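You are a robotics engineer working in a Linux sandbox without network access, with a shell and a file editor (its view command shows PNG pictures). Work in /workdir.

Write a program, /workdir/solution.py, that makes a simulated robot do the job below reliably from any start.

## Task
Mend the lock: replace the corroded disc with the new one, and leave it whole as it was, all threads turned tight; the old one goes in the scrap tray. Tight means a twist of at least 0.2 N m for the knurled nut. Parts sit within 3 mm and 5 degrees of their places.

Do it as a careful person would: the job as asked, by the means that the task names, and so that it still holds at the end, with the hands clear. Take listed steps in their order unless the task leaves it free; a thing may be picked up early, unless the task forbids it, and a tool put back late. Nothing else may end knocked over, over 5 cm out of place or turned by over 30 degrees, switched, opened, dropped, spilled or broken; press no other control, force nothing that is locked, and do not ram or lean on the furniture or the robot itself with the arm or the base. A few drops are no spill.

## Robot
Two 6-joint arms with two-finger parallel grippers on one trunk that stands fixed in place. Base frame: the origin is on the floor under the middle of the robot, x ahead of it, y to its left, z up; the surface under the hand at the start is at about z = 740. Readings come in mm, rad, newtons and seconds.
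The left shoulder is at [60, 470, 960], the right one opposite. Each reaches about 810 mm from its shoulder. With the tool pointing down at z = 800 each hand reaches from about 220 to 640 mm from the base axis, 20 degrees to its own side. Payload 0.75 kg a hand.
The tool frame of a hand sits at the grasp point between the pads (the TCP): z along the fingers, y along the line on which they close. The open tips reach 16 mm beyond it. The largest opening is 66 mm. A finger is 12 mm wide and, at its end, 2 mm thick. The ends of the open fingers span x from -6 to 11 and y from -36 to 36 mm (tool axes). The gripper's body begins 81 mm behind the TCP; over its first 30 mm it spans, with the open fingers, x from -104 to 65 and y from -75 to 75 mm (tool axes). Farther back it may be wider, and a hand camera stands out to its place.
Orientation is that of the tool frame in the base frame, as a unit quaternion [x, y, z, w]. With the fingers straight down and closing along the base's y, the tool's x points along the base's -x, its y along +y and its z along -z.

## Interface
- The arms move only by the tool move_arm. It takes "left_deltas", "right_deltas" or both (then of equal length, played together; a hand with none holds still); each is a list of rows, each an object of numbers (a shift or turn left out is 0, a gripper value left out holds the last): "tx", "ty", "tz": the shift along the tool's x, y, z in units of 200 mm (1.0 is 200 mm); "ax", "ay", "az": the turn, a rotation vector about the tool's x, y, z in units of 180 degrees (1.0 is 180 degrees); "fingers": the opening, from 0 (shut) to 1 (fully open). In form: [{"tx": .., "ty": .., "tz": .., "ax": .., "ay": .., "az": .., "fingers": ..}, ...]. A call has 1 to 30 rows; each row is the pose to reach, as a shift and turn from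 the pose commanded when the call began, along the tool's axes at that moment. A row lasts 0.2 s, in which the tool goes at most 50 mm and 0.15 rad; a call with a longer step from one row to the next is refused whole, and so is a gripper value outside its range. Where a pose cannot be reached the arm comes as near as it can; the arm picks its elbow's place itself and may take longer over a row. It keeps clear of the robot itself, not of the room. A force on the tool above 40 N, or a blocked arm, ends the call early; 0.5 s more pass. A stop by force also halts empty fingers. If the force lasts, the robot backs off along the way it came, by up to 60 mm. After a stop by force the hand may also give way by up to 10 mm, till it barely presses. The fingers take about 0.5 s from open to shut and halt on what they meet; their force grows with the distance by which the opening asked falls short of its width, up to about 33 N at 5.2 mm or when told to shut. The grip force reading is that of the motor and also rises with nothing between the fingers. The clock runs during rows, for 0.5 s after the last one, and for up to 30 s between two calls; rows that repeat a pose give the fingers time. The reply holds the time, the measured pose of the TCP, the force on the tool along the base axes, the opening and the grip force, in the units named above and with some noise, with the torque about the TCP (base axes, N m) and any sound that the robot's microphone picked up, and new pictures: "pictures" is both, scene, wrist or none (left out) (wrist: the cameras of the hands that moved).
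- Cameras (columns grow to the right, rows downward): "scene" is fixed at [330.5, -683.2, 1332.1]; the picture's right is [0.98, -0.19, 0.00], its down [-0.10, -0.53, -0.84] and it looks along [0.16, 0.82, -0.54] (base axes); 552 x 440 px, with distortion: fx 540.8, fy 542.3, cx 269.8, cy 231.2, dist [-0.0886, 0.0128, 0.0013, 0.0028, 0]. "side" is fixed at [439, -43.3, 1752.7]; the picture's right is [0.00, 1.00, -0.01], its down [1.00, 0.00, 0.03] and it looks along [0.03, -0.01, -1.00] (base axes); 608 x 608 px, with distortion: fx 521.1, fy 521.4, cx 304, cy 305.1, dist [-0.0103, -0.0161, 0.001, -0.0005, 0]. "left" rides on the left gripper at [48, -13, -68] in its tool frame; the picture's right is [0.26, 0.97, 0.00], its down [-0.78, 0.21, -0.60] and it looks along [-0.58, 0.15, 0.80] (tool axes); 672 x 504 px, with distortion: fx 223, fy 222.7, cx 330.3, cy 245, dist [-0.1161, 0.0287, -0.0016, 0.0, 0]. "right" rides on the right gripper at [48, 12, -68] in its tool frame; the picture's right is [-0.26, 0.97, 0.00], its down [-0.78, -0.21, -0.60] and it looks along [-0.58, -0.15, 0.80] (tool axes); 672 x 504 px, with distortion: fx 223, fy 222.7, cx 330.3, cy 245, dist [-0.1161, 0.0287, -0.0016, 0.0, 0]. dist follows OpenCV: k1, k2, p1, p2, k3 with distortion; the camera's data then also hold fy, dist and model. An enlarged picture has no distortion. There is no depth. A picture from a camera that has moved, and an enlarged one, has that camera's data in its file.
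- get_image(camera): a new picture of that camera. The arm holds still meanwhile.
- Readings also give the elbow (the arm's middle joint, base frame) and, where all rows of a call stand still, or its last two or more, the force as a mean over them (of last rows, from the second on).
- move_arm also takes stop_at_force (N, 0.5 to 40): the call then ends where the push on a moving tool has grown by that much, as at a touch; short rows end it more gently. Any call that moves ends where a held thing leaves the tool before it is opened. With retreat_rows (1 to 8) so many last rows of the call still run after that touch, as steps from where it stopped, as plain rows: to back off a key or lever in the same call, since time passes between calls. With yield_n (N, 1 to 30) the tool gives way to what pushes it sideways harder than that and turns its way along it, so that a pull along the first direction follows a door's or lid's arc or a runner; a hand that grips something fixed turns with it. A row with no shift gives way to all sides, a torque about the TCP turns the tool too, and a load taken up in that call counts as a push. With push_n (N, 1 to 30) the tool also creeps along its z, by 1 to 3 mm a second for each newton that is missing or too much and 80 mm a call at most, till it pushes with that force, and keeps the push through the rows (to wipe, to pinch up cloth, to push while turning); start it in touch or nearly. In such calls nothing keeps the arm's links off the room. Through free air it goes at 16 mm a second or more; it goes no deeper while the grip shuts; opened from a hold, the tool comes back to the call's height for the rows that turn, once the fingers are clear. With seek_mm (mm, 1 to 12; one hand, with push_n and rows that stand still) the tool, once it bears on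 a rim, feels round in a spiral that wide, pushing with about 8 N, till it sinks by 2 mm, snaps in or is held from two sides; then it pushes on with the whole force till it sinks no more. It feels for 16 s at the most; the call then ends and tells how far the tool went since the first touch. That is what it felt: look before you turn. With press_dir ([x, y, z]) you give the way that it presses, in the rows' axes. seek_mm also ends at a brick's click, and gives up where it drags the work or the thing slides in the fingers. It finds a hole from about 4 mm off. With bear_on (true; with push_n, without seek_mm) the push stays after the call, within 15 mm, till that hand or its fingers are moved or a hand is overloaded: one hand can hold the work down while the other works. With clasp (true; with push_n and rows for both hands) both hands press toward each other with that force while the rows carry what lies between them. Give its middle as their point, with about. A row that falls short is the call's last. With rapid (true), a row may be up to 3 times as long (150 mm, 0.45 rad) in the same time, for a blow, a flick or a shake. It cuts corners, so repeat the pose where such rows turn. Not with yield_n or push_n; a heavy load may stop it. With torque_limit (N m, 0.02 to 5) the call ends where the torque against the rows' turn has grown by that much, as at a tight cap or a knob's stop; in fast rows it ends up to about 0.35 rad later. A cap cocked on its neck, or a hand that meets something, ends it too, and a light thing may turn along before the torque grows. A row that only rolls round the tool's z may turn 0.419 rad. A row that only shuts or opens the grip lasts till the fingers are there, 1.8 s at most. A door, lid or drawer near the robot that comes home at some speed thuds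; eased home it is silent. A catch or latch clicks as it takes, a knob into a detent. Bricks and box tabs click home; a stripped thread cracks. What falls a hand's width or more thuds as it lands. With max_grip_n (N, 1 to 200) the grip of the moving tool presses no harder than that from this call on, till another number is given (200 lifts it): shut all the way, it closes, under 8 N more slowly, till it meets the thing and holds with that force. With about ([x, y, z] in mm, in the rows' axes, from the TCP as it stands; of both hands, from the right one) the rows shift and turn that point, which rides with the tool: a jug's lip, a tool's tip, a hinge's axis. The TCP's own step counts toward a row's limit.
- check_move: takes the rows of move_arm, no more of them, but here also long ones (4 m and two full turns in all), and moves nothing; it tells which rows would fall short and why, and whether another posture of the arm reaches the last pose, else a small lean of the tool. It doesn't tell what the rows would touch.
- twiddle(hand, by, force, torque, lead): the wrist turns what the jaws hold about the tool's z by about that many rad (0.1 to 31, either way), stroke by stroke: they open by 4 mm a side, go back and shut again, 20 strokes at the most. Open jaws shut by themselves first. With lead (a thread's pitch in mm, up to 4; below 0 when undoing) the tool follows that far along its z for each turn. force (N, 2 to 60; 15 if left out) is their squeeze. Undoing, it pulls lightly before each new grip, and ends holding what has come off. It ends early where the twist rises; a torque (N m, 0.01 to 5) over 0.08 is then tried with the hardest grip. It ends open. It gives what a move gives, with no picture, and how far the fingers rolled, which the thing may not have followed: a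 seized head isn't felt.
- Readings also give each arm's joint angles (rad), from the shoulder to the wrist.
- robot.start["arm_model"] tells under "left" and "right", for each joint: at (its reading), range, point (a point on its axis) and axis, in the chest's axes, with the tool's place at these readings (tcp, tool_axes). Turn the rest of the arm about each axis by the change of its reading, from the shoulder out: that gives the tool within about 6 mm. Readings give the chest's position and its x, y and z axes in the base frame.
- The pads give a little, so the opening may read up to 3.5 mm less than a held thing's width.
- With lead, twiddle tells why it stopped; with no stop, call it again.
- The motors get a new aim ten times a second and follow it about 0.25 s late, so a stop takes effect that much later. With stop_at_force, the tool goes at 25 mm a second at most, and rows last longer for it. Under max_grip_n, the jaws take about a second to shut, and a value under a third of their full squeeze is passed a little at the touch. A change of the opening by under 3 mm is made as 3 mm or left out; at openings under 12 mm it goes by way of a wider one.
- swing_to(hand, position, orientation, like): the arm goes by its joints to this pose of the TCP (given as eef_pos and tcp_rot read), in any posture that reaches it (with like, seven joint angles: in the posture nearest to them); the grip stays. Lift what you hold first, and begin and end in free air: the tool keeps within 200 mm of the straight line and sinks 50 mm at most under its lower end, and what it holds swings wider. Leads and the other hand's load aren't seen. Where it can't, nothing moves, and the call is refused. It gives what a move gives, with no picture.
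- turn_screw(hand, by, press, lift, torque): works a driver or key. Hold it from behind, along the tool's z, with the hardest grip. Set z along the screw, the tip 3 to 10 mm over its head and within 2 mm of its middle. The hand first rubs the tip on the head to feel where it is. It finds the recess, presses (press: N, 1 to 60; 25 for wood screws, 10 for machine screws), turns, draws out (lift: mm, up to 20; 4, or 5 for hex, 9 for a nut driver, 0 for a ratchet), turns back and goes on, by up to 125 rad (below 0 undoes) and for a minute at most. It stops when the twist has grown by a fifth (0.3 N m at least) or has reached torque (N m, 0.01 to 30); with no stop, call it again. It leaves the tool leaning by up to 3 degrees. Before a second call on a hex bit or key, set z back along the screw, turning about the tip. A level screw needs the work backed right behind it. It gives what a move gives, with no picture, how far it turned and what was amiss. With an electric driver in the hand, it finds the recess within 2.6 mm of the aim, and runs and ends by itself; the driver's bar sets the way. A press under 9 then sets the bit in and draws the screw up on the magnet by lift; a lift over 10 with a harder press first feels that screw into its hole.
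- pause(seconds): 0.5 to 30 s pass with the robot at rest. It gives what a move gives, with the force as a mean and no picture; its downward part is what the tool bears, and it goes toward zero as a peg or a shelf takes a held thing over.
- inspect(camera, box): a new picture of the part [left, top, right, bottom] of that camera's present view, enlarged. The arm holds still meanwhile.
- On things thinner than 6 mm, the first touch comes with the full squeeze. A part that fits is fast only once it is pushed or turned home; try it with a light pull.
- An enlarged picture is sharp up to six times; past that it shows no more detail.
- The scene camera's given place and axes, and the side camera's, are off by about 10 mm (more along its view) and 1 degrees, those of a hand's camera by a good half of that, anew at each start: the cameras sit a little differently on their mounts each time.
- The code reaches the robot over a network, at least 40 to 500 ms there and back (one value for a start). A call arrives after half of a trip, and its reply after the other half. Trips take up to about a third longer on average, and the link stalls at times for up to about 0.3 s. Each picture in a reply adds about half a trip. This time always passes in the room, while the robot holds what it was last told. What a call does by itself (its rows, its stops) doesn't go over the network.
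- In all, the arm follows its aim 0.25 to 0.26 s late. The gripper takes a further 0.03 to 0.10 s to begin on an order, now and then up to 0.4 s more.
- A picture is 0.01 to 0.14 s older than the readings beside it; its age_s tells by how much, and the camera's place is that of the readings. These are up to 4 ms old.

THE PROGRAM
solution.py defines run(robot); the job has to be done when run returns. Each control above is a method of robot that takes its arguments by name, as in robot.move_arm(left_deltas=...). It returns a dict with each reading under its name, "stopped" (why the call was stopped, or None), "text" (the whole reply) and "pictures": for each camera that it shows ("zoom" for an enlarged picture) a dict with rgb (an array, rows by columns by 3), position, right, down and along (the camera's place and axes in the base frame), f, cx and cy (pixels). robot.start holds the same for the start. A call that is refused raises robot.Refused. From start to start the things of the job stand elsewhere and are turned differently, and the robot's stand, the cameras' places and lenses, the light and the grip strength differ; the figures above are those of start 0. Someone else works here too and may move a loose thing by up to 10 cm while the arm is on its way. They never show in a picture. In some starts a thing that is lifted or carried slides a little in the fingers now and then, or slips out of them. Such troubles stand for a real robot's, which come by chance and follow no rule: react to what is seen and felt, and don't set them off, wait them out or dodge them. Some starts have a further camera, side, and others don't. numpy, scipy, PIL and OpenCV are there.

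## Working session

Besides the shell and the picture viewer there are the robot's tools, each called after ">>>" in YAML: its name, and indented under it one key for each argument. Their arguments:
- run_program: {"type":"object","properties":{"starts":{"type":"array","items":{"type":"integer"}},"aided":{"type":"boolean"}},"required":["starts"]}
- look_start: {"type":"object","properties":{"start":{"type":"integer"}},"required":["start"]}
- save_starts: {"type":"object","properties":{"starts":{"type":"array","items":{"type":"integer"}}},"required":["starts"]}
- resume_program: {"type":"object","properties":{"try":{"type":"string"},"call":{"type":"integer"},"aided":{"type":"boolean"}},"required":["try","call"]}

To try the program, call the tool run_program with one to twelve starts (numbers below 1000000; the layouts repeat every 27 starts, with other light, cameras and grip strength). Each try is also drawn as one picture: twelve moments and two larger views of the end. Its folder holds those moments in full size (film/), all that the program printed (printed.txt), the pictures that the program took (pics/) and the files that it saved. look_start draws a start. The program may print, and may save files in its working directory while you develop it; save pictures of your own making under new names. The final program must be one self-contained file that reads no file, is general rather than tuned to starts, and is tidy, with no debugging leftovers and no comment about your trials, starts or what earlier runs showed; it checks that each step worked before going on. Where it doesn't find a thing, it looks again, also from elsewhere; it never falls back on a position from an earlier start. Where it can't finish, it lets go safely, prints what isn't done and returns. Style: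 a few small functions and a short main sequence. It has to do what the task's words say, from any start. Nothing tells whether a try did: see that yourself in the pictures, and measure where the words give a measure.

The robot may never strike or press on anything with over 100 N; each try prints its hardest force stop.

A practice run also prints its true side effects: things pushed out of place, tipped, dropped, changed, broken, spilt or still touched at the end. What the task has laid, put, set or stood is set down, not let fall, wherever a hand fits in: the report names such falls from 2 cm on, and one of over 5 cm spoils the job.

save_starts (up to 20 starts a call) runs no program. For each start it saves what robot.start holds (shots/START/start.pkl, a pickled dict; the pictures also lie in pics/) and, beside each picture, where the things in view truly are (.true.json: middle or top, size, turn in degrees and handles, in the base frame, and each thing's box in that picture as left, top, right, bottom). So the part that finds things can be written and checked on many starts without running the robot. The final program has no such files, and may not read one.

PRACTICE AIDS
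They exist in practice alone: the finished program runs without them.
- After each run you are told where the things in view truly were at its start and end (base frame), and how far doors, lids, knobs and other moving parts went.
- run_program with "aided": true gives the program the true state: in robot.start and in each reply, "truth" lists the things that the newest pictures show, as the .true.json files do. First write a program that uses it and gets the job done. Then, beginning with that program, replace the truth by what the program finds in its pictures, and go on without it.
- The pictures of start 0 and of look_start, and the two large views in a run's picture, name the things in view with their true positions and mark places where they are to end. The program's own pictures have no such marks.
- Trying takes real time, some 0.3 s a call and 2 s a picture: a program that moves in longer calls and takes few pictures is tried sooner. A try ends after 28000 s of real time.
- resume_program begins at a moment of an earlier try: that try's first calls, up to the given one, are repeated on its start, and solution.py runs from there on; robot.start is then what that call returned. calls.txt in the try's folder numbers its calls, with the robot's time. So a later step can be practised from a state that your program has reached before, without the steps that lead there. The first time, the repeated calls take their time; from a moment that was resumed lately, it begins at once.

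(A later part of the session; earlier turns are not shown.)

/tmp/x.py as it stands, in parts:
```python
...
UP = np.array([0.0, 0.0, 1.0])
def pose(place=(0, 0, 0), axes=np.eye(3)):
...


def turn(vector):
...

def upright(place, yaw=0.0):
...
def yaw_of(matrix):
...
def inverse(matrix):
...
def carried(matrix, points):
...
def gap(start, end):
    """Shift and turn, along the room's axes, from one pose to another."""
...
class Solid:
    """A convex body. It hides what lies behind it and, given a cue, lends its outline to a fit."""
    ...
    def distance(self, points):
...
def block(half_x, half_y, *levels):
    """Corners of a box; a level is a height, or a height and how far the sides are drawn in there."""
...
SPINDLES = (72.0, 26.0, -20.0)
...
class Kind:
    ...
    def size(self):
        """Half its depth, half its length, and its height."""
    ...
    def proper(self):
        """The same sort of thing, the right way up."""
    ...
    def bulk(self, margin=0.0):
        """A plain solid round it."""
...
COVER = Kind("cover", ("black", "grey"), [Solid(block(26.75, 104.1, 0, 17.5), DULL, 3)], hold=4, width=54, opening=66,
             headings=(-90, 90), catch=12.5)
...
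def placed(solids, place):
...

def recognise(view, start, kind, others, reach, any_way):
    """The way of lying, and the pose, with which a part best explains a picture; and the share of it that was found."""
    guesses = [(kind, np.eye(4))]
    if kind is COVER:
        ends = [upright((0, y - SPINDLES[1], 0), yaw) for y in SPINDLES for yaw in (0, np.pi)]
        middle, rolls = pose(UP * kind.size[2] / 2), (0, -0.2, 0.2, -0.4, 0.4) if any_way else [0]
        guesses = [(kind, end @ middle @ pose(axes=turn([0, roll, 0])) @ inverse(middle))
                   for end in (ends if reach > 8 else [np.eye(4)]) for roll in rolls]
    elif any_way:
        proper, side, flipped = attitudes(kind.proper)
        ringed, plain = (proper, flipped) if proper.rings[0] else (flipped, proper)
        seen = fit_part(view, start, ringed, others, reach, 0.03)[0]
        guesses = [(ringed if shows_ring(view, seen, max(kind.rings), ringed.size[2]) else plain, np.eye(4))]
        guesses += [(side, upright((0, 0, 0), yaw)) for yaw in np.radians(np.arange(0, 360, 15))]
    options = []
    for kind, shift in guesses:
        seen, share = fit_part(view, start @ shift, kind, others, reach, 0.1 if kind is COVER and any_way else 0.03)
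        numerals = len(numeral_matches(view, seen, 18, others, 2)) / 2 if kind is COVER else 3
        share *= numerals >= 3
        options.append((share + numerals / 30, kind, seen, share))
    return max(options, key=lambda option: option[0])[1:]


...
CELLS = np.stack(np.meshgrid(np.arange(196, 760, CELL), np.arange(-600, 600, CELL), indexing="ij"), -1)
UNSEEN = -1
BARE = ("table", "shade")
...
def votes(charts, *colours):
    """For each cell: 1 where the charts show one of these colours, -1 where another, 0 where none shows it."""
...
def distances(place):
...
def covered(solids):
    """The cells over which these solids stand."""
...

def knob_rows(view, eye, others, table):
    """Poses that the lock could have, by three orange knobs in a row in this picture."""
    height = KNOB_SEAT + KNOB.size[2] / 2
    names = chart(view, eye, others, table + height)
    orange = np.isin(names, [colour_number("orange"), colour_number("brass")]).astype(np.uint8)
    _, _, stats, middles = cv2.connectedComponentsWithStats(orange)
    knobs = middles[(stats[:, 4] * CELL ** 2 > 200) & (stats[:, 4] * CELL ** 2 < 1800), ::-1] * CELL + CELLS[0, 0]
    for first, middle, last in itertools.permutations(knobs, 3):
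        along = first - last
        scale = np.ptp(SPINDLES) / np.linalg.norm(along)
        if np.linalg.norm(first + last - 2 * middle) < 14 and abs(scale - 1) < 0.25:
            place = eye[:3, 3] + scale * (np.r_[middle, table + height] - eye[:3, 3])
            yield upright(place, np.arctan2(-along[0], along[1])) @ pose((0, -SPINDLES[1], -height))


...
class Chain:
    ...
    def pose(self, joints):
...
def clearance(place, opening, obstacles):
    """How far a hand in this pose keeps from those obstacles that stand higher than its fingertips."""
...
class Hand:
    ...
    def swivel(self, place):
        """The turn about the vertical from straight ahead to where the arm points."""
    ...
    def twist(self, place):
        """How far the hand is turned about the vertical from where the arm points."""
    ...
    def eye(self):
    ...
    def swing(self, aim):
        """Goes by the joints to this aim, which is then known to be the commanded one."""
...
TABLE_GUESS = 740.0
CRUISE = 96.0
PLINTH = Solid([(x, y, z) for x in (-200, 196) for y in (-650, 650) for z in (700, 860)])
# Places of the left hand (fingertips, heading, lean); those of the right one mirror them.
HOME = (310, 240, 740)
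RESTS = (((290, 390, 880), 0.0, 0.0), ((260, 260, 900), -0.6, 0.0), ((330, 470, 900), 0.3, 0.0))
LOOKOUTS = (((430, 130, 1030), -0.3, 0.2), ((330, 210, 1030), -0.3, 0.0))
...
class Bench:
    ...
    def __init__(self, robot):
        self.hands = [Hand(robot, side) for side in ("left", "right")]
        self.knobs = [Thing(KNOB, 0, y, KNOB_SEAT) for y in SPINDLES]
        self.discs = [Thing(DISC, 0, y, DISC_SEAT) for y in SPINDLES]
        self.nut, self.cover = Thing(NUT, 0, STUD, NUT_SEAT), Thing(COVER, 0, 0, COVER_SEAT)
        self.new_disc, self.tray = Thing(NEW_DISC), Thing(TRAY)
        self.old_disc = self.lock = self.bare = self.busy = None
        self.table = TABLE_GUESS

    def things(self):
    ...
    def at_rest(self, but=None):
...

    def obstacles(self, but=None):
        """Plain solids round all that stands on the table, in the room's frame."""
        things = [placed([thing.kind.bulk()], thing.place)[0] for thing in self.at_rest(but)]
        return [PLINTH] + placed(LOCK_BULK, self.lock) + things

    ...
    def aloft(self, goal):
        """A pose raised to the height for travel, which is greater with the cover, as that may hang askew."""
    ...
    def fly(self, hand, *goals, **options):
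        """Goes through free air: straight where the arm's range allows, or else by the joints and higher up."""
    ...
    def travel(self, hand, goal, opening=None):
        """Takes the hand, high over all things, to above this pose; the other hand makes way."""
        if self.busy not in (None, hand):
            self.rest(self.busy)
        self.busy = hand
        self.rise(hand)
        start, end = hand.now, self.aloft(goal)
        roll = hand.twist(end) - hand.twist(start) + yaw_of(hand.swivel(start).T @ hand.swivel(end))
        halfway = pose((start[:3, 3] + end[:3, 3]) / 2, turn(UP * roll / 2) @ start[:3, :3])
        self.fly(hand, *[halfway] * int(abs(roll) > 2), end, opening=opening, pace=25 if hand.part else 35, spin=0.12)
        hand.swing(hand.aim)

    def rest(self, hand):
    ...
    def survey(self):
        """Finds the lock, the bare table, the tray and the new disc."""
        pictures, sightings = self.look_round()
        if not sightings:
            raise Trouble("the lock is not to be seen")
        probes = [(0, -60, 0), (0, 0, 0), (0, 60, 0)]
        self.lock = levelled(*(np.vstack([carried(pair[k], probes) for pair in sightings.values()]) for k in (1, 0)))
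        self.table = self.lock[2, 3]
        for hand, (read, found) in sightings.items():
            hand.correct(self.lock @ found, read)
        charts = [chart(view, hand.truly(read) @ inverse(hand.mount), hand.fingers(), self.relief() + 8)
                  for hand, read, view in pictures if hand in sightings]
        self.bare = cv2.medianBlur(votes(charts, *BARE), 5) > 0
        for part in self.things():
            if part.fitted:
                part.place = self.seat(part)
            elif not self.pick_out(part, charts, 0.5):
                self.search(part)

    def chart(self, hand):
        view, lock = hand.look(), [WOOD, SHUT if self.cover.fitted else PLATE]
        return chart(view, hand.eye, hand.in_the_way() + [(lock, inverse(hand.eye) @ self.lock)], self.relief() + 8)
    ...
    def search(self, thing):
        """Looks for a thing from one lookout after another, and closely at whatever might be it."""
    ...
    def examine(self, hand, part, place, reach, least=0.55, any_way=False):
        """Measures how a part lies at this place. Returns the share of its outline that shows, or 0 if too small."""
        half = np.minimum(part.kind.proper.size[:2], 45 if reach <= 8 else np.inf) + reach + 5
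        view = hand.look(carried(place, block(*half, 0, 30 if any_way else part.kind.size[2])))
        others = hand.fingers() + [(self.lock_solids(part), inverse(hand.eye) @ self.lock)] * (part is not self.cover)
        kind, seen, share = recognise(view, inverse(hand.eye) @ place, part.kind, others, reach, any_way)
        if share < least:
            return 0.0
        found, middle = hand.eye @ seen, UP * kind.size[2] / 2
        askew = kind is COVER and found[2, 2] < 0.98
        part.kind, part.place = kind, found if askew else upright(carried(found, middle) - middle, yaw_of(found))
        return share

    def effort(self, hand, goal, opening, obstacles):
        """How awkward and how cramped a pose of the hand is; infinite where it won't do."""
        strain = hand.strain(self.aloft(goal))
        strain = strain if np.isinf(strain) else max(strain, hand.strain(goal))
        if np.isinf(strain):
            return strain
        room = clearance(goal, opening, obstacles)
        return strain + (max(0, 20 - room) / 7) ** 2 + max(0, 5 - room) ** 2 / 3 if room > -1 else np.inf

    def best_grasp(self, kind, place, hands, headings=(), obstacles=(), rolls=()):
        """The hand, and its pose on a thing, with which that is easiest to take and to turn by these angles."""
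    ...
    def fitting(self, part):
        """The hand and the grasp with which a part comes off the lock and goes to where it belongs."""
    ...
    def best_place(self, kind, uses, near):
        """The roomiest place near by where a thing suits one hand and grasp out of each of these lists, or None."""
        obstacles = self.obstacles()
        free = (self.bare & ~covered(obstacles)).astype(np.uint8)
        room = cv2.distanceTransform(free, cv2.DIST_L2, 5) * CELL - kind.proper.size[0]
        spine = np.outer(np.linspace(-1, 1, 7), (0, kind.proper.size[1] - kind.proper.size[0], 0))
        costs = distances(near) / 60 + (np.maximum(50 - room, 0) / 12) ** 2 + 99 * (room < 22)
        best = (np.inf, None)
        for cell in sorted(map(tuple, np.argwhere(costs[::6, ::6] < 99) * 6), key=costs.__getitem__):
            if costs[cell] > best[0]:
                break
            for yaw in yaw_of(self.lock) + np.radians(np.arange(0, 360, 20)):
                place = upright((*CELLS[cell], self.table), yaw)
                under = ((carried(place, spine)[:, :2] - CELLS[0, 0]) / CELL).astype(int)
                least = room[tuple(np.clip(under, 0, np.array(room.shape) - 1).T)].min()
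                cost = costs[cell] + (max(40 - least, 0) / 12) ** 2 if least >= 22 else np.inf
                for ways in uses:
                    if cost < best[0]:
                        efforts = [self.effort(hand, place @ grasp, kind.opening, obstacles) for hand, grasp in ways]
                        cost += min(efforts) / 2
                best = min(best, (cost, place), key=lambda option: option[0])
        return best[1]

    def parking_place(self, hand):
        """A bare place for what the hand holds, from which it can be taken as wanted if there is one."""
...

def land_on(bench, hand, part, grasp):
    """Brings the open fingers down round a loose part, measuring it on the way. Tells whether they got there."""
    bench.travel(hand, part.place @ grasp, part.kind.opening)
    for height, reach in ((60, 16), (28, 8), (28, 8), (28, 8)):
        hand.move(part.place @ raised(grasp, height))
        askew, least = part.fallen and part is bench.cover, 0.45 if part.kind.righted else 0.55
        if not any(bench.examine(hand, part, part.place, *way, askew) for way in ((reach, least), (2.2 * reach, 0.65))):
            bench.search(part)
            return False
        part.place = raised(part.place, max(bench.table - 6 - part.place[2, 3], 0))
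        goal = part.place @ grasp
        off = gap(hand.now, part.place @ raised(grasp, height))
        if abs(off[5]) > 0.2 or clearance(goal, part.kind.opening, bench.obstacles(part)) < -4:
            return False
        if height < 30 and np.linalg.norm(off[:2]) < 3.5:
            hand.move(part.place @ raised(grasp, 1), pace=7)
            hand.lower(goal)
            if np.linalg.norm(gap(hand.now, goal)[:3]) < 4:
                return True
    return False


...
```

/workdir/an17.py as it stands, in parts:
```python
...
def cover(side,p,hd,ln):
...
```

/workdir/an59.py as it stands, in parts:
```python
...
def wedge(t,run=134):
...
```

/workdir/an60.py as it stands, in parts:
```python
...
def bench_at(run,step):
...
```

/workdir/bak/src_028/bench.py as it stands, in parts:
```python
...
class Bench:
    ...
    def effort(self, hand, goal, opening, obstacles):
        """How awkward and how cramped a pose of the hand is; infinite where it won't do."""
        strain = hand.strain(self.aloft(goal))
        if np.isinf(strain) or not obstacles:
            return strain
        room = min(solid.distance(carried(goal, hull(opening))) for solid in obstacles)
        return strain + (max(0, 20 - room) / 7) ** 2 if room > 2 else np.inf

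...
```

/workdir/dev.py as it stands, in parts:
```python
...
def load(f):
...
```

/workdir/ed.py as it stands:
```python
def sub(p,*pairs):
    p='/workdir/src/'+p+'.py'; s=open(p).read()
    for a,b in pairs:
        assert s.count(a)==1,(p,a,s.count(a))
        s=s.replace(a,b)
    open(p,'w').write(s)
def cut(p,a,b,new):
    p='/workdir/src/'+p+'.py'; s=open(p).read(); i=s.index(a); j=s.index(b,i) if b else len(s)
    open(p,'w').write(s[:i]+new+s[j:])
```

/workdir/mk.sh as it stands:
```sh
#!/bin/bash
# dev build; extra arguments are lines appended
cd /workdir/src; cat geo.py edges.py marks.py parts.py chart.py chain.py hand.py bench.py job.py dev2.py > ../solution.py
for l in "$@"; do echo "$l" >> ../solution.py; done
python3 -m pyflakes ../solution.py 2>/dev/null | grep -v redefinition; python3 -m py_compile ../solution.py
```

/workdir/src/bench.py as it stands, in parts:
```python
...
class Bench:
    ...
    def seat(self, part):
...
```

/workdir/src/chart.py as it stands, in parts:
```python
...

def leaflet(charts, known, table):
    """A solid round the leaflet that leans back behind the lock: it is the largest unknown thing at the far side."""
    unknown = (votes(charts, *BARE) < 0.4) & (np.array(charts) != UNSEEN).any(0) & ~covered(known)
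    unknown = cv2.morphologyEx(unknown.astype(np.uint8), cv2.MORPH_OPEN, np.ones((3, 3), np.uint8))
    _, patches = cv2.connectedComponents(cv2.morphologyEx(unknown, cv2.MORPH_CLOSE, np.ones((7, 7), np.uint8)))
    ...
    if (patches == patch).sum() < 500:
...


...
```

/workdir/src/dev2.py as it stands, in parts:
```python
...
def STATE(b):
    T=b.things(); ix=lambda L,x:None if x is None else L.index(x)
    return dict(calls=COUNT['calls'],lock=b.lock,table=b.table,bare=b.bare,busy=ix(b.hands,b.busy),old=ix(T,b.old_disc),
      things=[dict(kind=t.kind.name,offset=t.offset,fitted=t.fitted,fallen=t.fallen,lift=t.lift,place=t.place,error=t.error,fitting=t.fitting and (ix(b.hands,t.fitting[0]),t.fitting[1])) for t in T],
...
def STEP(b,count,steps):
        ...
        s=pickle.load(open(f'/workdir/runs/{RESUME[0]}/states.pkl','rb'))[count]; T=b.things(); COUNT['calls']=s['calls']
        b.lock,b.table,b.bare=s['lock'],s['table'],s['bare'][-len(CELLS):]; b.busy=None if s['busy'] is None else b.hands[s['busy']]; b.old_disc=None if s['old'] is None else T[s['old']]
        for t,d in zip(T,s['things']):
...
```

```bash
cd /workdir && cat > /tmp/e.py <<'EOF'
from ed import *
cut('chart','def leaflet(','def knob_rows(','''def backdrop(charts, known, table):
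    """Solids round the unknown things at the far side of the table, taken to lean back as the leaflet does."""
    unknown = (votes(charts, *BARE) < 0.4) & (np.array(charts) != UNSEEN).any(0) & ~covered(known)
    unknown = cv2.morphologyEx(unknown.astype(np.uint8), cv2.MORPH_OPEN, np.ones((3, 3), np.uint8))
    _, patches = cv2.connectedComponents(cv2.morphologyEx(unknown, cv2.MORPH_CLOSE, np.ones((7, 7), np.uint8)))
    feet = [CELLS[patches == patch].astype(np.float32) for patch in set(patches[-1]) - {0}]
    return [Solid([(x + back, y, table + up) for x, y in cv2.convexHull(foot)[:, 0]
                   for back, up in ((0, 0), (135, 265), (300, 0))]) for foot in feet if len(foot) > 200]


''')
sub('parts',
('''def recognise(view, start, kind, others, reach, any_way):
    """The way of lying, and the pose, with which a part best explains a picture; and the share of it that was found."""
    guesses = [(kind, np.eye(4))]
    if kind is COVER:
        ends = [upright((0, y - SPINDLES[1], 0), yaw) for y in SPINDLES for yaw in (0, np.pi)]
        middle, rolls = pose(UP * kind.size[2] / 2), (0, -0.2, 0.2, -0.4, 0.4) if any_way else [0]
        guesses = [(kind, end @ middle @ pose(axes=turn([0, roll, 0])) @ inverse(middle))
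                   for end in (ends if reach > 8 else [np.eye(4)]) for roll in rolls]
''','''def recognise(view, start, kind, others, reach, loose, any_way):
    """The way of lying, and the pose, with which a part best explains a picture; and the share of it that was found."""
    guesses = [(kind, np.eye(4))]
    if kind is COVER and loose:
        # Its numerals repeat from one spindle to the next, so it is tried at each such shift.
        ends = [upright((0, k * (SPINDLES[0] - SPINDLES[1]), 0), yaw) for k in (0, -1, 1, -2, 2) for yaw in (0, np.pi)]
        middle, rolls = pose(UP * kind.size[2] / 2), (0, -0.2, 0.2, -0.4, 0.4) if any_way else [0]
        guesses = [(kind, end @ middle @ pose(axes=turn([0, roll, 0])) @ inverse(middle))
                   for end in ends for roll in rolls]
'''))
sub('bench',
('''CRUISE = 96.0
''','''# The hands cross the table this high over it and no farther out than the lane, behind which the leaflet stands.
CRUISE, LANE = 96.0, 470.0
'''),
('''HOME = (310, 240, 740)
''','''HOME, HANDOVER = (310, 240, 740), (310, 30, 740)
'''),
('''        self.table = TABLE_GUESS
''','''        self.table, self.backdrop = TABLE_GUESS, []
'''),
('''        start, end = hand.now, self.aloft(goal)
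        roll = hand.twist(end) - hand.twist(start) + yaw_of(hand.swivel(start).T @ hand.swivel(end))
        halfway = pose((start[:3, 3] + end[:3, 3]) / 2, turn(UP * roll / 2) @ start[:3, :3])
        self.fly(hand, *[halfway] * int(abs(roll) > 2), end, opening=opening, pace=25 if hand.part else 35, spin=0.12)
        hand.swing(hand.aim)
''','''        leaving, arriving = ([end] + [pose((LANE - end[0, 3], 0, 0)) @ end] * int(end[0, 3] > LANE + 20)
                             for end in (hand.now, self.aloft(goal)))
        start, end = leaving[-1], arriving[-1]
        roll = hand.twist(end) - hand.twist(start) + yaw_of(hand.swivel(start).T @ hand.swivel(end))
        halfway = [pose((start[:3, 3] + end[:3, 3]) / 2, turn(UP * roll / 2) @ start[:3, :3])] * int(abs(roll) > 2)
        self.fly(hand, *leaving[1:], *halfway, *arriving[::-1], opening=opening, pace=25 if hand.part else 35, spin=0.12)
        hand.swing(hand.aim)
'''),
('''                self.search(part)
        SAY('lock',''','''                self.search(part)
        self.backdrop = backdrop(charts, self.obstacles(margin=12), self.table)
        SAY('backdrop', [(s.corners.min(0)[:2], s.corners.max(0)[1].round()) for s in self.backdrop])  # DEV
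        SAY('lock','''),
('''    def obstacles(self, but=None):
        """Plain solids round all that stands on the table, in the room's frame."""
        things = [placed([thing.kind.bulk()], thing.place)[0] for thing in self.at_rest(but)]
''','''    def obstacles(self, but=None, margin=0.0):
        """Plain solids round all that stands on the table, in the room's frame."""
        things = [placed([thing.kind.bulk(margin)], thing.place)[0] for thing in self.at_rest(but)]
'''),
('''        half = np.minimum(part.kind.proper.size[:2], 45 if reach <= 8 else np.inf) + reach + 5
''','''        half = np.minimum(part.kind.proper.size[:2], 45 if part.fitted else np.inf) + reach + 5
'''),
('''recognise(view, inverse(hand.eye) @ place, part.kind, others, reach, any_way)''','''recognise(view, inverse(hand.eye) @ place, part.kind, others, reach, not part.fitted, any_way)'''),
('''        room = clearance(goal, opening, obstacles)
        return strain +''','''        room = clearance(goal, opening, obstacles)
        strain += (max(0, 40 - clearance(goal, opening, self.backdrop)) / 10) ** 2
        return strain +'''),
('''        free = (self.bare & ~covered(obstacles)).astype(np.uint8)
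''','''        free = (self.bare & ~covered(obstacles + self.backdrop)).astype(np.uint8)
'''),
('''        best = (np.inf, None)
''','''        if kind is COVER and self.new_disc.place[1, 3] < 0:
            costs += 4 * (distances(pose(HANDOVER)) < 150)
        best = (np.inf, None)
'''))
sub('job',
('''            if np.linalg.norm(gap(hand.now, goal)[:3]) < 4:
                return True
''','''            if np.linalg.norm(gap(hand.now, goal)[:3]) < 4:
                return part is not bench.cover or lies_between(bench, hand, part, grasp)
'''),
('''def land_on(''','''def lies_between(bench, hand, part, grasp):
    """Whether a long part lies in the open fingers as meant; they would close on it anywhere along its length."""
    found = bench.examine(hand, part, part.place, 16, 0.5, part.fallen)
    return found and np.linalg.norm(gap(hand.now, part.place @ grasp)[:2]) < 10


def land_on('''))
sub('dev2',("lock=b.lock,table=b.table,bare=b.bare,","lock=b.lock,table=b.table,bare=b.bare,backdrop=[s.corners for s in b.backdrop],"),
("b.busy=None if s['busy'] is None","b.backdrop=[Solid(c) for c in s.get('backdrop',[])]; b.busy=None if s['busy'] is None"))
EOF
PYTHONPATH=. python3 /tmp/e.py && python3 final.py /tmp/x.py && cat > an62.py <<'EOF'
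from an60 import *
import time
SAY=lambda *a:None
import an25; an25.SAY=SAY
from multiprocessing import Pool
D=pickle.load(open('/tmp/charts.pkl','rb'))
def one(r):
    C,t,z=D[r]; b,s=bench_at(r,2); B=backdrop(C,b.obstacles(margin=12),z); W=wedge(t)
    b,s=bench_at(r,6); out=[r[9:],int(r[9:])%27]
    old=[(h.side,g.round(2).tolist()) for p in (*b.knobs,b.nut,b.cover,*b.discs) for p.fitting in [None] for h,g in [b.fitting(p)]]
    b.backdrop=B
    new=[(h.side,g.round(2).tolist()) for p in (*b.knobs,b.nut,b.cover,*b.discs) for p.fitting in [None] for h,g in [b.fitting(p)]]
    out+=['fit changed',[k for k in range(8) if old[k]!=new[k]]]
    h,g=b.fitting(b.cover); h.part,h.load=b.cover,inverse(g); b.cover.fitted=False; t0=time.time()
    P=b.parking_place(h); out+=['cover',P[:2,3].round(),round(np.degrees(yaw_of(P))),'clear',round(W.distance(carried(P,block(27,104,0)+block(27,50,0)))),round(clearance(P@g,66,[W])),'eff',round(b.effort(h,P@g,66,b.obstacles()),1),round(time.time()-t0,1)]
    b.cover.place=P; h.part=None; d=b.new_disc; d.offset=b.discs[1].offset; obst=b.obstacles(d); wh,wg=b.fitting(d)
    if b.effort(wh,d.place@wg,38,obst)>=8:
        h,g=b.best_grasp(d.kind,d.place,b.hands,d.kind.headings+tuple(range(-180,180,6)),obst); h.part,h.load=d,inverse(g)
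        Q=b.parking_place(h); out+=['disc',h.side[0],'clear',round(clearance(d.place@g,38,[W])),'to',Q[:2,3].round(),'eff',round(b.effort(h,Q@g,38,b.obstacles()),1),round(b.effort(wh,Q@wg,38,b.obstacles()),1)]
    return out
if __name__=='__main__':
    R={}
    for r in D:
        if 6 in pickle.load(open(f'runs/{r}/states.pkl','rb')): R[int(r[9:])%27]=r
    for o in Pool(2).map(one,[R[k] for k in sorted(R)]): print(*o)
EOF
time python3 an62.py
```

```text
unused []
undefined set()
1816 lines
1104 121 self.fly(hand, *leaving[1:], *halfway, *arriving[::-1], opening=openin
1245 122 kind, seen, share = recognise(view, inverse(hand.eye) @ place, part.ki
351 0 fit changed [0, 1, 2, 3, 4, 5, 6, 7] cover [316.  36.] 40 clear 133 165 eff 0.0 0.6 disc l clear 143 to [424. 300.] eff 1.1 1.5
406 1 fit changed [] cover [556. 276.] 19 clear 28 46 eff 0.8 0.5 disc r clear 226 to [292.   0.] eff 1.3 0.2
381 3 fit changed [] cover [328. 300.] 139 clear 298 340 eff 2.9 0.5 disc r clear 184 to [316.  48.] eff 0.3 0.3
382 4 fit changed [] cover [328. 336.] 139 clear 213 186 eff 3.4 0.5 disc r clear 288 to [316.   0.] eff 0.2 0.1
410 5 fit changed [] cover [316. -36.] 20 clear 190 240 eff 0.0 0.4 disc l clear 67 to [568. 180.] eff 0.4 0.2
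411 6 fit changed [] cover [568. 252.] 40 clear 36 81 eff 0.2 0.2
385 7 fit changed [] cover [544. 348.] 40 clear 35 95 eff 0.6 0.7 disc r clear 114 to [316.  48.] eff 0.4 0.0
413 8 fit changed [] cover [316.   0.] 42 clear 216 266 eff 0.1 0.3
414 9 fit changed [0, 1, 2, 3, 4, 5, 6, 7] cover [316. 336.] 160 clear 257 255 eff 3.5 0.7 disc r clear 126 to [340. -60.] eff 0.6 0.9
388 10 fit changed [] cover [544. 372.] 41 clear 83 143 eff 0.6 0.6
416 11 fit changed [] cover [532. 408.] 40 clear 32 104 eff 0.7 0.7 disc r clear 75 to [304.  12.] eff 0.1 0.4
417 12 fit changed [] cover [544. 240.] 39 clear 19 81 eff 0.4 0.2 disc r clear 107 to [316.  72.] eff 0.0 0.3
256 13 fit changed [] cover [388. 372.] 0 clear 167 215 eff 2.3 0.5 disc r clear 284 to [316.   0.] eff 0.1 0.1
392 14 fit changed [] cover [316. 288.] 139 clear 216 284 eff 3.2 0.7 disc r clear 250 to [316.  48.] eff 0.2 0.3
393 15 fit changed [] cover [556. 324.] 41 clear 47 56 eff 0.5 0.7 disc r clear 96 to [304.  12.] eff 0.2 0.1
421 16 fit changed [] cover [316.   0.] -1 clear 249 264 eff 0.4 0.4 disc l clear 77 to [292. 300.] eff 3.0 3.2
396 18 fit changed [] cover [568. 384.] 60 clear 42 41 eff 0.2 0.5 disc r clear 86 to [304.  24.] eff 0.0 0.3
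424 19 fit changed [] cover [328. 360.] 139 clear 181 238 eff 3.1 0.6 disc r clear 65 to [316.  84.] eff 0.0 0.3
427 22 fit changed [] cover [340.   0.] -1 clear 271 272 eff 0.4 0.4 disc r clear 314 to [280. 144.] eff 2.8 5.6
428 23 fit changed [] cover [460. 480.] 101 clear 128 93 eff 0.1 0.4
430 25 fit changed [] cover [580. 192.] 60 clear 44 126 eff 0.0 0.3 disc r clear 172 to [316.  36.] eff 0.1 0.0
real	0m31.654s
user	0m54.677s
sys	0m0.286s
```

```bash
cd /workdir && cat > an63.py <<'EOF'
from an62 import *
for r in ('037_start351','041_start414','033_start252','041_start416'):
    C,t,z=D[r]; b,s=bench_at(r,2); B=backdrop(C,b.obstacles(margin=12),z); W=wedge(t)
    print(r,[s.corners[np.abs(s.corners[:,2]-z)<1][:,:2].min(0) for s in B])
    for name,p in zip('k1 k3 nut cover d1 d3'.split(),(b.knobs[0],b.knobs[2],b.nut,b.cover,b.discs[0],b.discs[2])):
        o=[]
        for back in ([],B):
            b.backdrop=back; p.fitting=None; h,g=b.fitting(p); G=b.seat(p)@g
            o+=[h.side[0],round(np.degrees(yaw_of(-G))),round(np.arccos(-g[2,2]),2),'est',round(clearance(G,p.kind.opening,B)),'true',round(clearance(G,p.kind.opening,[W])),'|']
        print('  ',name,*o)
EOF
python3 an63.py
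```

```text
037_start351 [array([ 480., -348.])]
   k1 l -40 0.1 est 3 true 49 | l -20 0.35 est 30 true 61 |
   k3 r 50 0.35 est 32 true 82 | r 30 0.35 est 37 true 85 |
   nut r 50 0.2 est 29 true 77 | r 50 0.25 est 36 true 85 |
   cover l -90 0.35 est 1 true 38 | r 90 0.5 est 5 true 52 |
   d1 l -67 0.1 est 7 true 43 | l -67 0.3 est 14 true 47 |
   d3 l -67 0.35 est 21 true 65 | r 68 0.35 est 22 true 71 |
041_start414 [array([ 480., -114.])]
   k1 l -40 0.1 est -7 true 60 | l 0 0.4 est 33 true 106 |
   k3 r 50 0.35 est 20 true 71 | r 10 0.4 est 30 true 78 |
   nut r 40 0.2 est 9 true 57 | r 20 0.35 est 27 true 65 |
   cover l -90 0.35 est -6 true 57 | l -90 0.3 est -5 true 56 |
   d1 l -68 0.1 est 2 true 74 | l -68 0.25 est 9 true 90 |
   d3 l -68 0.35 est 10 true 65 | l -68 0.35 est 10 true 65 |
033_start252 [array([532., -86.])]
   k1 l -41 0.1 est 51 true 59 | l -41 0.1 est 51 true 59 |
   k3 r 49 0.35 est 67 true 71 | r 49 0.35 est 67 true 71 |
   nut r 39 0.15 est 51 true 58 | r 39 0.15 est 51 true 58 |
   cover l -91 0.35 est 50 true 56 | l -91 0.35 est 50 true 56 |
   d1 l -68 0.1 est 70 true 73 | l -68 0.1 est 70 true 73 |
   d3 r 67 0.35 est 57 true 59 | r 67 0.35 est 57 true 59 |
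041_start416 [array([ 548., -168.])]
   k1 l -40 0.1 est 66 true 72 | l -40 0.1 est 66 true 72 |
   k3 l -50 0.35 est 87 true 90 | l -50 0.35 est 87 true 90 |
   nut r 50 0.2 est 79 true 69 | r 50 0.2 est 79 true 69 |
   cover l -90 0.35 est 66 true 70 | l -90 0.35 est 66 true 70 |
   d1 l -67 0.1 est 83 true 87 | l -67 0.1 est 83 true 87 |
   d3 l -67 0.35 est 75 true 79 | l -67 0.35 est 75 true 79 |
```

```bash
cd /workdir && cat > /tmp/e.py <<'EOF'
from ed import *
sub('chart',('''    unknown = (votes(charts, *BARE) < 0.4) & (np.array(charts) != UNSEEN).any(0) & ~covered(known)
''','''    explained = cv2.dilate(covered(known).astype(np.uint8), np.ones((17, 17), np.uint8)) > 0
    unknown = (votes(charts, *BARE) < 0.4) & (np.array(charts) != UNSEEN).any(0) & ~explained
'''))
sub('bench',
("self.obstacles(margin=12)","self.obstacles()"),
("def obstacles(self, but=None, margin=0.0):","def obstacles(self, but=None):"),
("thing.kind.bulk(margin)","thing.kind.bulk()"),
('''        if np.isinf(strain):
            return strain
        room =''','''        if np.isinf(strain) or not obstacles:
            return strain
        room ='''),
('''        self.fly(hand, *leaving[1:], *halfway, *arriving[::-1], opening=opening, pace=25 if hand.part else 35, spin=0.12)
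''','''        way = leaving[1:] + halfway + arriving[::-1]
        self.fly(hand, *way, opening=opening, pace=25 if hand.part else 35, spin=0.12)
'''),
('''        kind, seen, share = recognise(view, inverse(hand.eye) @ place, part.kind, others, reach, not part.fitted, any_way)
''','''        start = inverse(hand.eye) @ place
        kind, seen, share = recognise(view, start, part.kind, others, reach, not part.fitted, any_way)
'''))
EOF
PYTHONPATH=. python3 /tmp/e.py && python3 final.py /tmp/x.py && sed -i 's/b.obstacles(margin=12)/b.obstacles()/' an62.py an63.py && cat > an61.py <<'EOF'
from an60 import *
D=pickle.load(open('/tmp/charts.pkl','rb'))
for r,(C,t,z) in D.items():
    b,s=bench_at(r,2); B=backdrop(C,b.obstacles(),z); W=wedge(t)
    if not B: print(r,'none',t['centre']); continue
    P=upright((*t['centre'][:2],740),np.radians(t['yaw']+90))
    face_=carried(P,[(-96.5+h*134/265,y,h) for h in (5,130) for y in np.linspace(-210,210,15)]); face_=face_[face_[:,0]<740]
    under=np.min([(face_@S.planes[:,:3].T+S.planes[:,3]).max(1) for S in B],0).max()
    print(r[9:],int(r[9:])%27,len(B),'missed',round(under),'minx',round(min(S.corners[:,0].min() for S in B)-W.corners[:,0].min()))
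EOF
python3 an61.py | paste - - - -
```

```text
unused []
undefined set()
1819 lines
248 5 1 missed 16 minx -1	249 6 1 missed 5 minx -6	250 7 1 missed 9 minx -7	251 8 1 missed 16 minx -9
252 9 1 missed 26 minx -2	253 10 1 missed 3 minx 2	255 12 1 missed 18 minx 6	256 13 1 missed 16 minx 0
257 14 1 missed 19 minx -5	259 16 1 missed 14 minx 1	262 19 1 missed 5 minx -2	265 22 1 missed 14 minx 0
302 5 1 missed 12 minx 1	303 6 1 missed 2 minx -6	304 7 1 missed 11 minx -5	305 8 1 missed 8 minx -9
306 9 1 missed 32 minx 3	309 12 1 missed 11 minx -2	311 14 1 missed 29 minx -5	313 16 1 missed 11 minx -7
316 19 1 missed 6 minx -6	319 22 1 missed 11 minx -6	329 5 1 missed 15 minx -3	340 16 1 missed 19 minx -3
309 12 1 missed 13 minx 2	313 16 1 missed 10 minx -7	319 22 3 missed 18 minx -454	351 0 1 missed 11 minx -4
352 1 1 missed 11 minx -1	356 5 1 missed 38 minx 7	363 12 1 missed 49 minx 24	367 16 1 missed 19 minx -7
370 19 1 missed 15 minx 8	373 22 1 missed 7 minx -4	374 23 1 missed 7 minx -19	319 22 1 missed 10 minx -4
359 8 1 missed 6 minx -9	381 3 1 missed 9 minx -8	382 4 1 missed 26 minx 8	384 6 1 missed 5 minx -2
385 7 1 missed 9 minx -5	388 10 1 missed 10 minx 2	390 12 1 missed 25 minx 10	392 14 1 missed 26 minx -1
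393 15 1 missed 19 minx -2	396 18 1 missed 6 minx -3	403 25 1 missed 1 minx 1	406 1 1 missed 64 minx 9
410 5 1 missed 16 minx 3	411 6 2 missed 7 minx -478	413 8 1 missed 7 minx -11	414 9 1 missed 12 minx -5
416 11 1 missed 6 minx 0	417 12 1 missed 82 minx 10	421 16 1 missed 17 minx -1	424 19 1 missed 6 minx -2
427 22 1 missed 12 minx -4	428 23 2 missed 16 minx -55	430 25 1 missed 18 minx 11	
```

```bash
cd /workdir && ./mk.sh && cp -r src bak/src_042
```

```text
(no output)
```

>>> run_program:
  starts: [413,406,432,434,437,441,444,449,451,452,453,458]
  aided: true

```text
start 413: the program ran to its end; ended at 1144 s after 687 calls; force stops 0; side effects: none; picture: runs/042_start413/film.png
truly, at the start (base frame, mm): disc middle [559.0, 113.0, 746.0], turned -176.0 degrees; lock cover middle [467.0, 22.0, 781.0], turned -90.0 degrees; knurled nut middle [467.0, -52.0, 797.0], turned -90.0 degrees; lock knob middle [467.0, 95.0, 799.0], turned -90.0 degrees; lock knob middle [467.0, 49.0, 799.0], turned -90.0 degrees; lock knob middle [467.0, 3.0, 799.0], turned -90.0 degrees; scrap top [385.0, 306.0, 744.0], turned -76.0 degrees; scrap tray middle [385.0, 306.0, 751.0], turned -76.0 degrees; leaflet middle [738.0, 45.0, 873.0], turned -86.0 degrees
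truly, at the end (base frame, mm): disc middle [467.0, 48.0, 779.0], turned -90.0 degrees; lock cover middle [467.0, 22.0, 781.0], turned -90.0 degrees; knurled nut middle [467.0, -52.0, 797.0], turned 51.0 degrees; lock knob middle [467.0, 95.0, 799.0], turned -90.0 degrees; lock knob middle [467.0, 49.0, 799.0], turned -90.0 degrees; lock knob middle [467.0, 3.0, 799.0], turned -89.0 degrees; corroded disc middle [384.0, 302.0, 750.0], turned 3.0 degrees; scrap top [385.0, 306.0, 744.0], turned -76.0 degrees; scrap tray middle [385.0, 306.0, 751.0], turned -76.0 degrees
The lock is mended.

start 406: the program ran to its end; ended at 1387 s after 769 calls; force stops 0; side effects: none; picture: runs/042_start406/film.png
truly, at the start (base frame, mm): disc middle [277.0, -110.0, 746.0], turned -108.0 degrees; lock cover middle [467.0, 72.0, 781.0], turned -90.0 degrees; knurled nut middle [467.0, -2.0, 797.0], turned -90.0 degrees; lock knob middle [467.0, 144.0, 799.0], turned -90.0 degrees; lock knob middle [467.0, 98.0, 799.0], turned -90.0 degrees; lock knob middle [467.0, 53.0, 799.0], turned -90.0 degrees; scrap top [411.0, 363.0, 744.0], turned -109.0 degrees; scrap tray middle [411.0, 363.0, 751.0], turned -109.0 degrees
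truly, at the end (base frame, mm): disc middle [467.0, 145.0, 779.0], turned -90.0 degrees; disc middle [467.0, 98.0, 779.0], turned -89.0 degrees; disc middle [467.0, 53.0, 779.0], turned -90.0 degrees; lock cover middle [468.0, 72.0, 781.0], turned -90.0 degrees; knurled nut middle [467.0, -2.0, 797.0], turned 26.0 degrees; lock knob middle [467.0, 144.0, 799.0], turned -89.0 degrees; lock knob middle [467.0, 98.0, 799.0], turned -91.0 degrees; lock knob middle [467.0, 52.0, 799.0], turned -89.0 degrees; corroded disc middle [415.0, 367.0, 750.0], turned -35.0 degrees; scrap top [411.0, 363.0, 744.0], turned -109.0 degrees; scrap tray middle [411.0, 363.0, 751.0], turned -109.0 degrees
The lock is mended.

start 432: the program ran to its end; ended at 1223 s after 643 calls; force stops 0; side effects: none; picture: runs/042_start432/film.png
truly, at the start (base frame, mm): disc middle [322.0, 194.0, 746.0], turned -169.0 degrees; lock cover middle [467.0, 22.0, 781.0], turned -90.0 degrees; knurled nut middle [467.0, -52.0, 797.0], turned -90.0 degrees; lock knob middle [467.0, 95.0, 799.0], turned -90.0 degrees; lock knob middle [467.0, 49.0, 799.0], turned -90.0 degrees; lock knob middle [467.0, 3.0, 799.0], turned -90.0 degrees; scrap top [553.0, 272.0, 744.0], turned -88.0 degrees; scrap tray middle [553.0, 272.0, 751.0], turned -88.0 degrees
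truly, at the end (base frame, mm): disc middle [467.0, 95.0, 779.0], turned -90.0 degrees; disc middle [467.0, 48.0, 779.0], turned -90.0 degrees; disc middle [467.0, 3.0, 779.0], turned -90.0 degrees; lock cover middle [466.0, 23.0, 781.0], turned -90.0 degrees; knurled nut middle [467.0, -52.0, 797.0], turned 73.0 degrees; lock knob middle [467.0, 95.0, 799.0], turned -90.0 degrees; lock knob middle [467.0, 48.0, 799.0], turned -89.0 degrees; lock knob middle [467.0, 2.0, 799.0], turned -91.0 degrees; corroded disc middle [555.0, 271.0, 750.0], turned -49.0 degrees; scrap top [554.0, 272.0, 744.0], turned -88.0 degrees; scrap tray middle [554.0, 272.0, 751.0], turned -88.0 degrees
The lock is mended.

start 434: the program ran to its end; ended at 1233 s after 660 calls; force stops 0; side effects: none; picture: runs/042_start434/film.png
truly, at the start (base frame, mm): disc middle [517.0, -255.0, 746.0], turned 178.0 degrees; lock cover middle [467.0, 22.0, 781.0], turned -90.0 degrees; knurled nut middle [467.0, -52.0, 797.0], turned -90.0 degrees; lock knob middle [467.0, 95.0, 799.0], turned -90.0 degrees; lock knob middle [467.0, 49.0, 799.0], turned -90.0 degrees; lock knob middle [467.0, 3.0, 799.0], turned -90.0 degrees; scrap top [388.0, 233.0, 744.0], turned -61.0 degrees; scrap tray middle [388.0, 233.0, 751.0], turned -61.0 degrees; leaflet middle [719.0, 52.0, 873.0], turned -108.0 degrees
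truly, at the end (base frame, mm): disc middle [467.0, 95.0, 779.0], turned -90.0 degrees; disc middle [467.0, 49.0, 779.0], turned -90.0 degrees; disc middle [467.0, 3.0, 779.0], turned -90.0 degrees; lock cover middle [467.0, 23.0, 781.0], turned -90.0 degrees; knurled nut middle [467.0, -52.0, 797.0], turned 75.0 degrees; lock knob middle [467.0, 95.0, 799.0], turned -90.0 degrees; lock knob middle [467.0, 49.0, 799.0], turned -88.0 degrees; lock knob middle [467.0, 2.0, 799.0], turned -89.0 degrees; corroded disc middle [390.0, 231.0, 750.0], turned -90.0 degrees; scrap top [388.0, 233.0, 744.0], turned -61.0 degrees; scrap tray middle [388.0, 233.0, 751.0], turned -61.0 degrees
The lock is mended.

start 437: the program ran to its end; ended at 1150 s after 678 calls; force stops 0; side effects: none; picture: runs/042_start437/film.png
truly, at the start (base frame, mm): disc middle [553.0, 17.0, 746.0], turned -146.0 degrees; lock cover middle [467.0, 22.0, 781.0], turned -90.0 degrees; knurled nut middle [467.0, -52.0, 797.0], turned -90.0 degrees; lock knob middle [467.0, 95.0, 799.0], turned -90.0 degrees; lock knob middle [467.0, 49.0, 799.0], turned -90.0 degrees; lock knob middle [467.0, 3.0, 799.0], turned -90.0 degrees; scrap top [411.0, 283.0, 744.0], turned -126.0 degrees; scrap tray middle [411.0, 283.0, 751.0], turned -126.0 degrees; leaflet middle [745.0, 18.0, 873.0], turned -107.0 degrees
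truly, at the end (base frame, mm): disc middle [467.0, 95.0, 779.0], turned -90.0 degrees; disc middle [467.0, 48.0, 779.0], turned -90.0 degrees; disc middle [467.0, 3.0, 779.0], turned -90.0 degrees; lock cover middle [467.0, 22.0, 781.0], turned -90.0 degrees; knurled nut middle [467.0, -52.0, 797.0], turned 63.0 degrees; lock knob middle [467.0, 95.0, 799.0], turned -90.0 degrees; lock knob middle [467.0, 49.0, 799.0], turned -90.0 degrees; lock knob middle [467.0, 3.0, 799.0], turned -91.0 degrees; corroded disc middle [415.0, 280.0, 750.0], turned -97.0 degrees; scrap top [411.0, 283.0, 744.0], turned -126.0 degrees; scrap tray middle [411.0, 283.0, 751.0], turned -126.0 degrees
The lock is mended.

start 441: the program ran to its end; ended at 1368 s after 642 calls; force stops 0; side effects: none; picture: runs/042_start441/film.png
truly, at the start (base frame, mm): disc middle [267.0, -39.0, 746.0], turned 79.0 degrees; lock cover middle [467.0, 22.0, 781.0], turned -90.0 degrees; knurled nut middle [467.0, -52.0, 797.0], turned -90.0 degrees; lock knob middle [467.0, 95.0, 799.0], turned -90.0 degrees; lock knob middle [467.0, 49.0, 799.0], turned -90.0 degrees; lock knob middle [467.0, 3.0, 799.0], turned -90.0 degrees; scrap top [448.0, 292.0, 744.0], turned -89.0 degrees; scrap tray middle [448.0, 292.0, 751.0], turned -89.0 degrees; leaflet middle [692.0, 148.0, 873.0], turned -108.0 degrees
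truly, at the end (base frame, mm): disc middle [467.0, 95.0, 779.0], turned -90.0 degrees; disc middle [467.0, 49.0, 779.0], turned -90.0 degrees; disc middle [467.0, 3.0, 779.0], turned -90.0 degrees; lock cover middle [467.0, 23.0, 781.0], turned -90.0 degrees; knurled nut middle [467.0, -52.0, 797.0], turned 64.0 degrees; lock knob middle [467.0, 94.0, 799.0], turned -90.0 degrees; lock knob middle [467.0, 48.0, 799.0], turned -89.0 degrees; lock knob middle [467.0, 2.0, 799.0], turned -89.0 degrees; corroded disc middle [451.0, 291.0, 750.0], turned -48.0 degrees; scrap top [448.0, 292.0, 744.0], turned -89.0 degrees; scrap tray middle [448.0, 292.0, 751.0], turned -89.0 degrees
The lock is mended.

start 444: the program ran to its end; ended at 1363 s after 735 calls; force stops 0; side effects: none; picture: runs/042_start444/film.png
truly, at the start (base frame, mm): disc middle [564.0, -82.0, 746.0], turned 159.0 degrees; lock cover middle [467.0, 22.0, 781.0], turned -90.0 degrees; knurled nut middle [467.0, -52.0, 797.0], turned -90.0 degrees; lock knob middle [467.0, 95.0, 799.0], turned -90.0 degrees; lock knob middle [467.0, 49.0, 799.0], turned -90.0 degrees; lock knob middle [467.0, 3.0, 799.0], turned -90.0 degrees; scrap top [374.0, 270.0, 744.0], turned -74.0 degrees; scrap tray middle [374.0, 270.0, 751.0], turned -74.0 degrees
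truly, at the end (base frame, mm): disc middle [467.0, 95.0, 779.0], turned -90.0 degrees; disc middle [467.0, 48.0, 779.0], turned -90.0 degrees; disc middle [467.0, 3.0, 779.0], turned -90.0 degrees; lock cover middle [466.0, 23.0, 781.0], turned -90.0 degrees; knurled nut middle [467.0, -52.0, 797.0], turned 71.0 degrees; lock knob middle [467.0, 94.0, 799.0], turned -89.0 degrees; lock knob middle [467.0, 48.0, 799.0], turned -91.0 degrees; lock knob middle [467.0, 3.0, 799.0], turned -91.0 degrees; corroded disc middle [377.0, 271.0, 750.0], turned -99.0 degrees; scrap top [374.0, 270.0, 744.0], turned -74.0 degrees; scrap tray middle [374.0, 270.0, 751.0], turned -74.0 degrees
The lock is mended.

start 449: the program ran to its end; ended at 1318 s after 707 calls; force stops 0; side effects: none; picture: runs/042_start449/film.png
truly, at the start (base frame, mm): disc middle [463.0, -232.0, 746.0], turned -166.0 degrees; lock cover middle [467.0, 23.0, 781.0], turned -90.0 degrees; knurled nut middle [467.0, -51.0, 797.0], turned -90.0 degrees; lock knob middle [467.0, 95.0, 799.0], turned -90.0 degrees; lock knob middle [467.0, 49.0, 799.0], turned -90.0 degrees; lock knob middle [467.0, 3.0, 799.0], turned -90.0 degrees; scrap top [425.0, 271.0, 744.0], turned -116.0 degrees; scrap tray middle [425.0, 271.0, 751.0], turned -116.0 degrees; leaflet middle [730.0, 78.0, 873.0], turned -104.0 degrees
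truly, at the end (base frame, mm): disc middle [467.0, 95.0, 779.0], turned -90.0 degrees; disc middle [466.0, 48.0, 779.0], turned -91.0 degrees; lock cover middle [467.0, 22.0, 781.0], turned -90.0 degrees; knurled nut middle [467.0, -51.0, 797.0], turned 73.0 degrees; lock knob middle [467.0, 95.0, 799.0], turned -91.0 degrees; lock knob middle [467.0, 49.0, 799.0], turned -89.0 degrees; lock knob middle [467.0, 3.0, 799.0], turned -92.0 degrees; corroded disc middle [424.0, 266.0, 750.0], turned -60.0 degrees; scrap top [425.0, 271.0, 744.0], turned -116.0 degrees; scrap tray middle [425.0, 271.0, 751.0], turned -116.0 degrees
The lock is mended.

start 451: the program ran to its end; ended at 1228 s after 639 calls; force stops 0; side effects: none; picture: runs/042_start451/film.png
truly, at the start (base frame, mm): disc middle [615.0, -213.0, 746.0], turned 58.0 degrees; lock cover middle [467.0, 22.0, 781.0], turned -90.0 degrees; knurled nut middle [467.0, -52.0, 797.0], turned -90.0 degrees; lock knob middle [467.0, 95.0, 799.0], turned -90.0 degrees; lock knob middle [467.0, 49.0, 799.0], turned -90.0 degrees; lock knob middle [467.0, 3.0, 799.0], turned -90.0 degrees; scrap top [437.0, 287.0, 744.0], turned -96.0 degrees; scrap tray middle [437.0, 287.0, 751.0], turned -96.0 degrees
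truly, at the end (base frame, mm): lock cover middle [467.0, 22.0, 781.0], turned -90.0 degrees; knurled nut middle [467.0, -52.0, 797.0], turned 72.0 degrees; lock knob middle [467.0, 95.0, 799.0], turned -90.0 degrees; lock knob middle [467.0, 48.0, 799.0], turned -89.0 degrees; lock knob middle [467.0, 3.0, 799.0], turned -91.0 degrees; corroded disc middle [437.0, 283.0, 750.0], turned -77.0 degrees; scrap top [437.0, 287.0, 744.0], turned -96.0 degrees; scrap tray middle [437.0, 287.0, 751.0], turned -96.0 degrees
The lock is mended.

start 452: the program ran to its end; ended at 1204 s after 680 calls; force stops 0; side effects: none; picture: runs/042_start452/film.png
truly, at the start (base frame, mm): disc middle [544.0, -136.0, 746.0], turned 34.0 degrees; lock cover middle [467.0, 22.0, 781.0], turned -90.0 degrees; knurled nut middle [467.0, -52.0, 797.0], turned -90.0 degrees; lock knob middle [467.0, 95.0, 799.0], turned -90.0 degrees; lock knob middle [467.0, 49.0, 799.0], turned -90.0 degrees; lock knob middle [467.0, 3.0, 799.0], turned -90.0 degrees; scrap top [491.0, 315.0, 744.0], turned -91.0 degrees; scrap tray middle [491.0, 315.0, 751.0], turned -91.0 degrees
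truly, at the end (base frame, mm): disc middle [467.0, 95.0, 779.0], turned -90.0 degrees; disc middle [467.0, 49.0, 779.0], turned -90.0 degrees; disc middle [467.0, 3.0, 779.0], turned -90.0 degrees; lock cover middle [467.0, 23.0, 781.0], turned -90.0 degrees; knurled nut middle [467.0, -52.0, 797.0], turned 63.0 degrees; lock knob middle [467.0, 95.0, 799.0], turned -89.0 degrees; lock knob middle [467.0, 48.0, 799.0], turned -88.0 degrees; lock knob middle [467.0, 2.0, 799.0], turned -89.0 degrees; corroded disc middle [495.0, 321.0, 750.0], turned -41.0 degrees; scrap top [491.0, 315.0, 744.0], turned -91.0 degrees; scrap tray middle [491.0, 315.0, 751.0], turned -91.0 degrees
The lock is mended.

start 453: the program ran to its end; ended at 1320 s after 676 calls; force stops 0; side effects: none; picture: runs/042_start453/film.png
truly, at the start (base frame, mm): disc middle [517.0, -165.0, 746.0], turned 51.0 degrees; lock cover middle [467.0, 22.0, 781.0], turned -90.0 degrees; knurled nut middle [467.0, -52.0, 797.0], turned -90.0 degrees; lock knob middle [467.0, 95.0, 799.0], turned -90.0 degrees; lock knob middle [467.0, 49.0, 799.0], turned -90.0 degrees; lock knob middle [467.0, 3.0, 799.0], turned -90.0 degrees; scrap top [454.0, 255.0, 744.0], turned -89.0 degrees; scrap tray middle [454.0, 255.0, 751.0], turned -89.0 degrees; leaflet middle [706.0, -97.0, 873.0], turned -75.0 degrees
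truly, at the end (base frame, mm): disc middle [467.0, 95.0, 779.0], turned -90.0 degrees; disc middle [467.0, 49.0, 779.0], turned -90.0 degrees; disc middle [467.0, 3.0, 779.0], turned -90.0 degrees; lock cover middle [468.0, 22.0, 781.0], turned -90.0 degrees; knurled nut middle [467.0, -52.0, 797.0], turned 72.0 degrees; lock knob middle [467.0, 95.0, 799.0], turned -90.0 degrees; lock knob middle [467.0, 49.0, 799.0], turned -90.0 degrees; lock knob middle [467.0, 3.0, 799.0], turned -91.0 degrees; corroded disc middle [455.0, 252.0, 750.0], turned -50.0 degrees; scrap top [454.0, 255.0, 744.0], turned -89.0 degrees; scrap tray middle [454.0, 255.0, 751.0], turned -89.0 degrees
The lock is mended.

start 458: the program ran to its end; ended at 1313 s after 763 calls; force stops 0; side effects: none; picture: runs/042_start458/film.png
truly, at the start (base frame, mm): disc middle [394.0, -158.0, 746.0], turned -168.0 degrees; lock cover middle [467.0, 22.0, 781.0], turned -90.0 degrees; knurled nut middle [467.0, -52.0, 797.0], turned -90.0 degrees; lock knob middle [467.0, 95.0, 799.0], turned -90.0 degrees; lock knob middle [467.0, 49.0, 799.0], turned -90.0 degrees; lock knob middle [467.0, 3.0, 799.0], turned -90.0 degrees; scrap top [359.0, 263.0, 744.0], turned -102.0 degrees; scrap tray middle [359.0, 263.0, 751.0], turned -102.0 degrees
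truly, at the end (base frame, mm): disc middle [467.0, 49.0, 779.0], turned -90.0 degrees; lock cover middle [466.0, 23.0, 781.0], turned -90.0 degrees; knurled nut middle [467.0, -52.0, 797.0], turned 61.0 degrees; lock knob middle [467.0, 95.0, 799.0], turned -89.0 degrees; lock knob middle [467.0, 48.0, 799.0], turned -89.0 degrees; lock knob middle [467.0, 3.0, 799.0], turned -89.0 degrees; corroded disc middle [362.0, 258.0, 750.0], turned -101.0 degrees; scrap top [360.0, 262.0, 744.0], turned -102.0 degrees; scrap tray middle [360.0, 262.0, 751.0], turned -102.0 degrees
The lock is mended.
```

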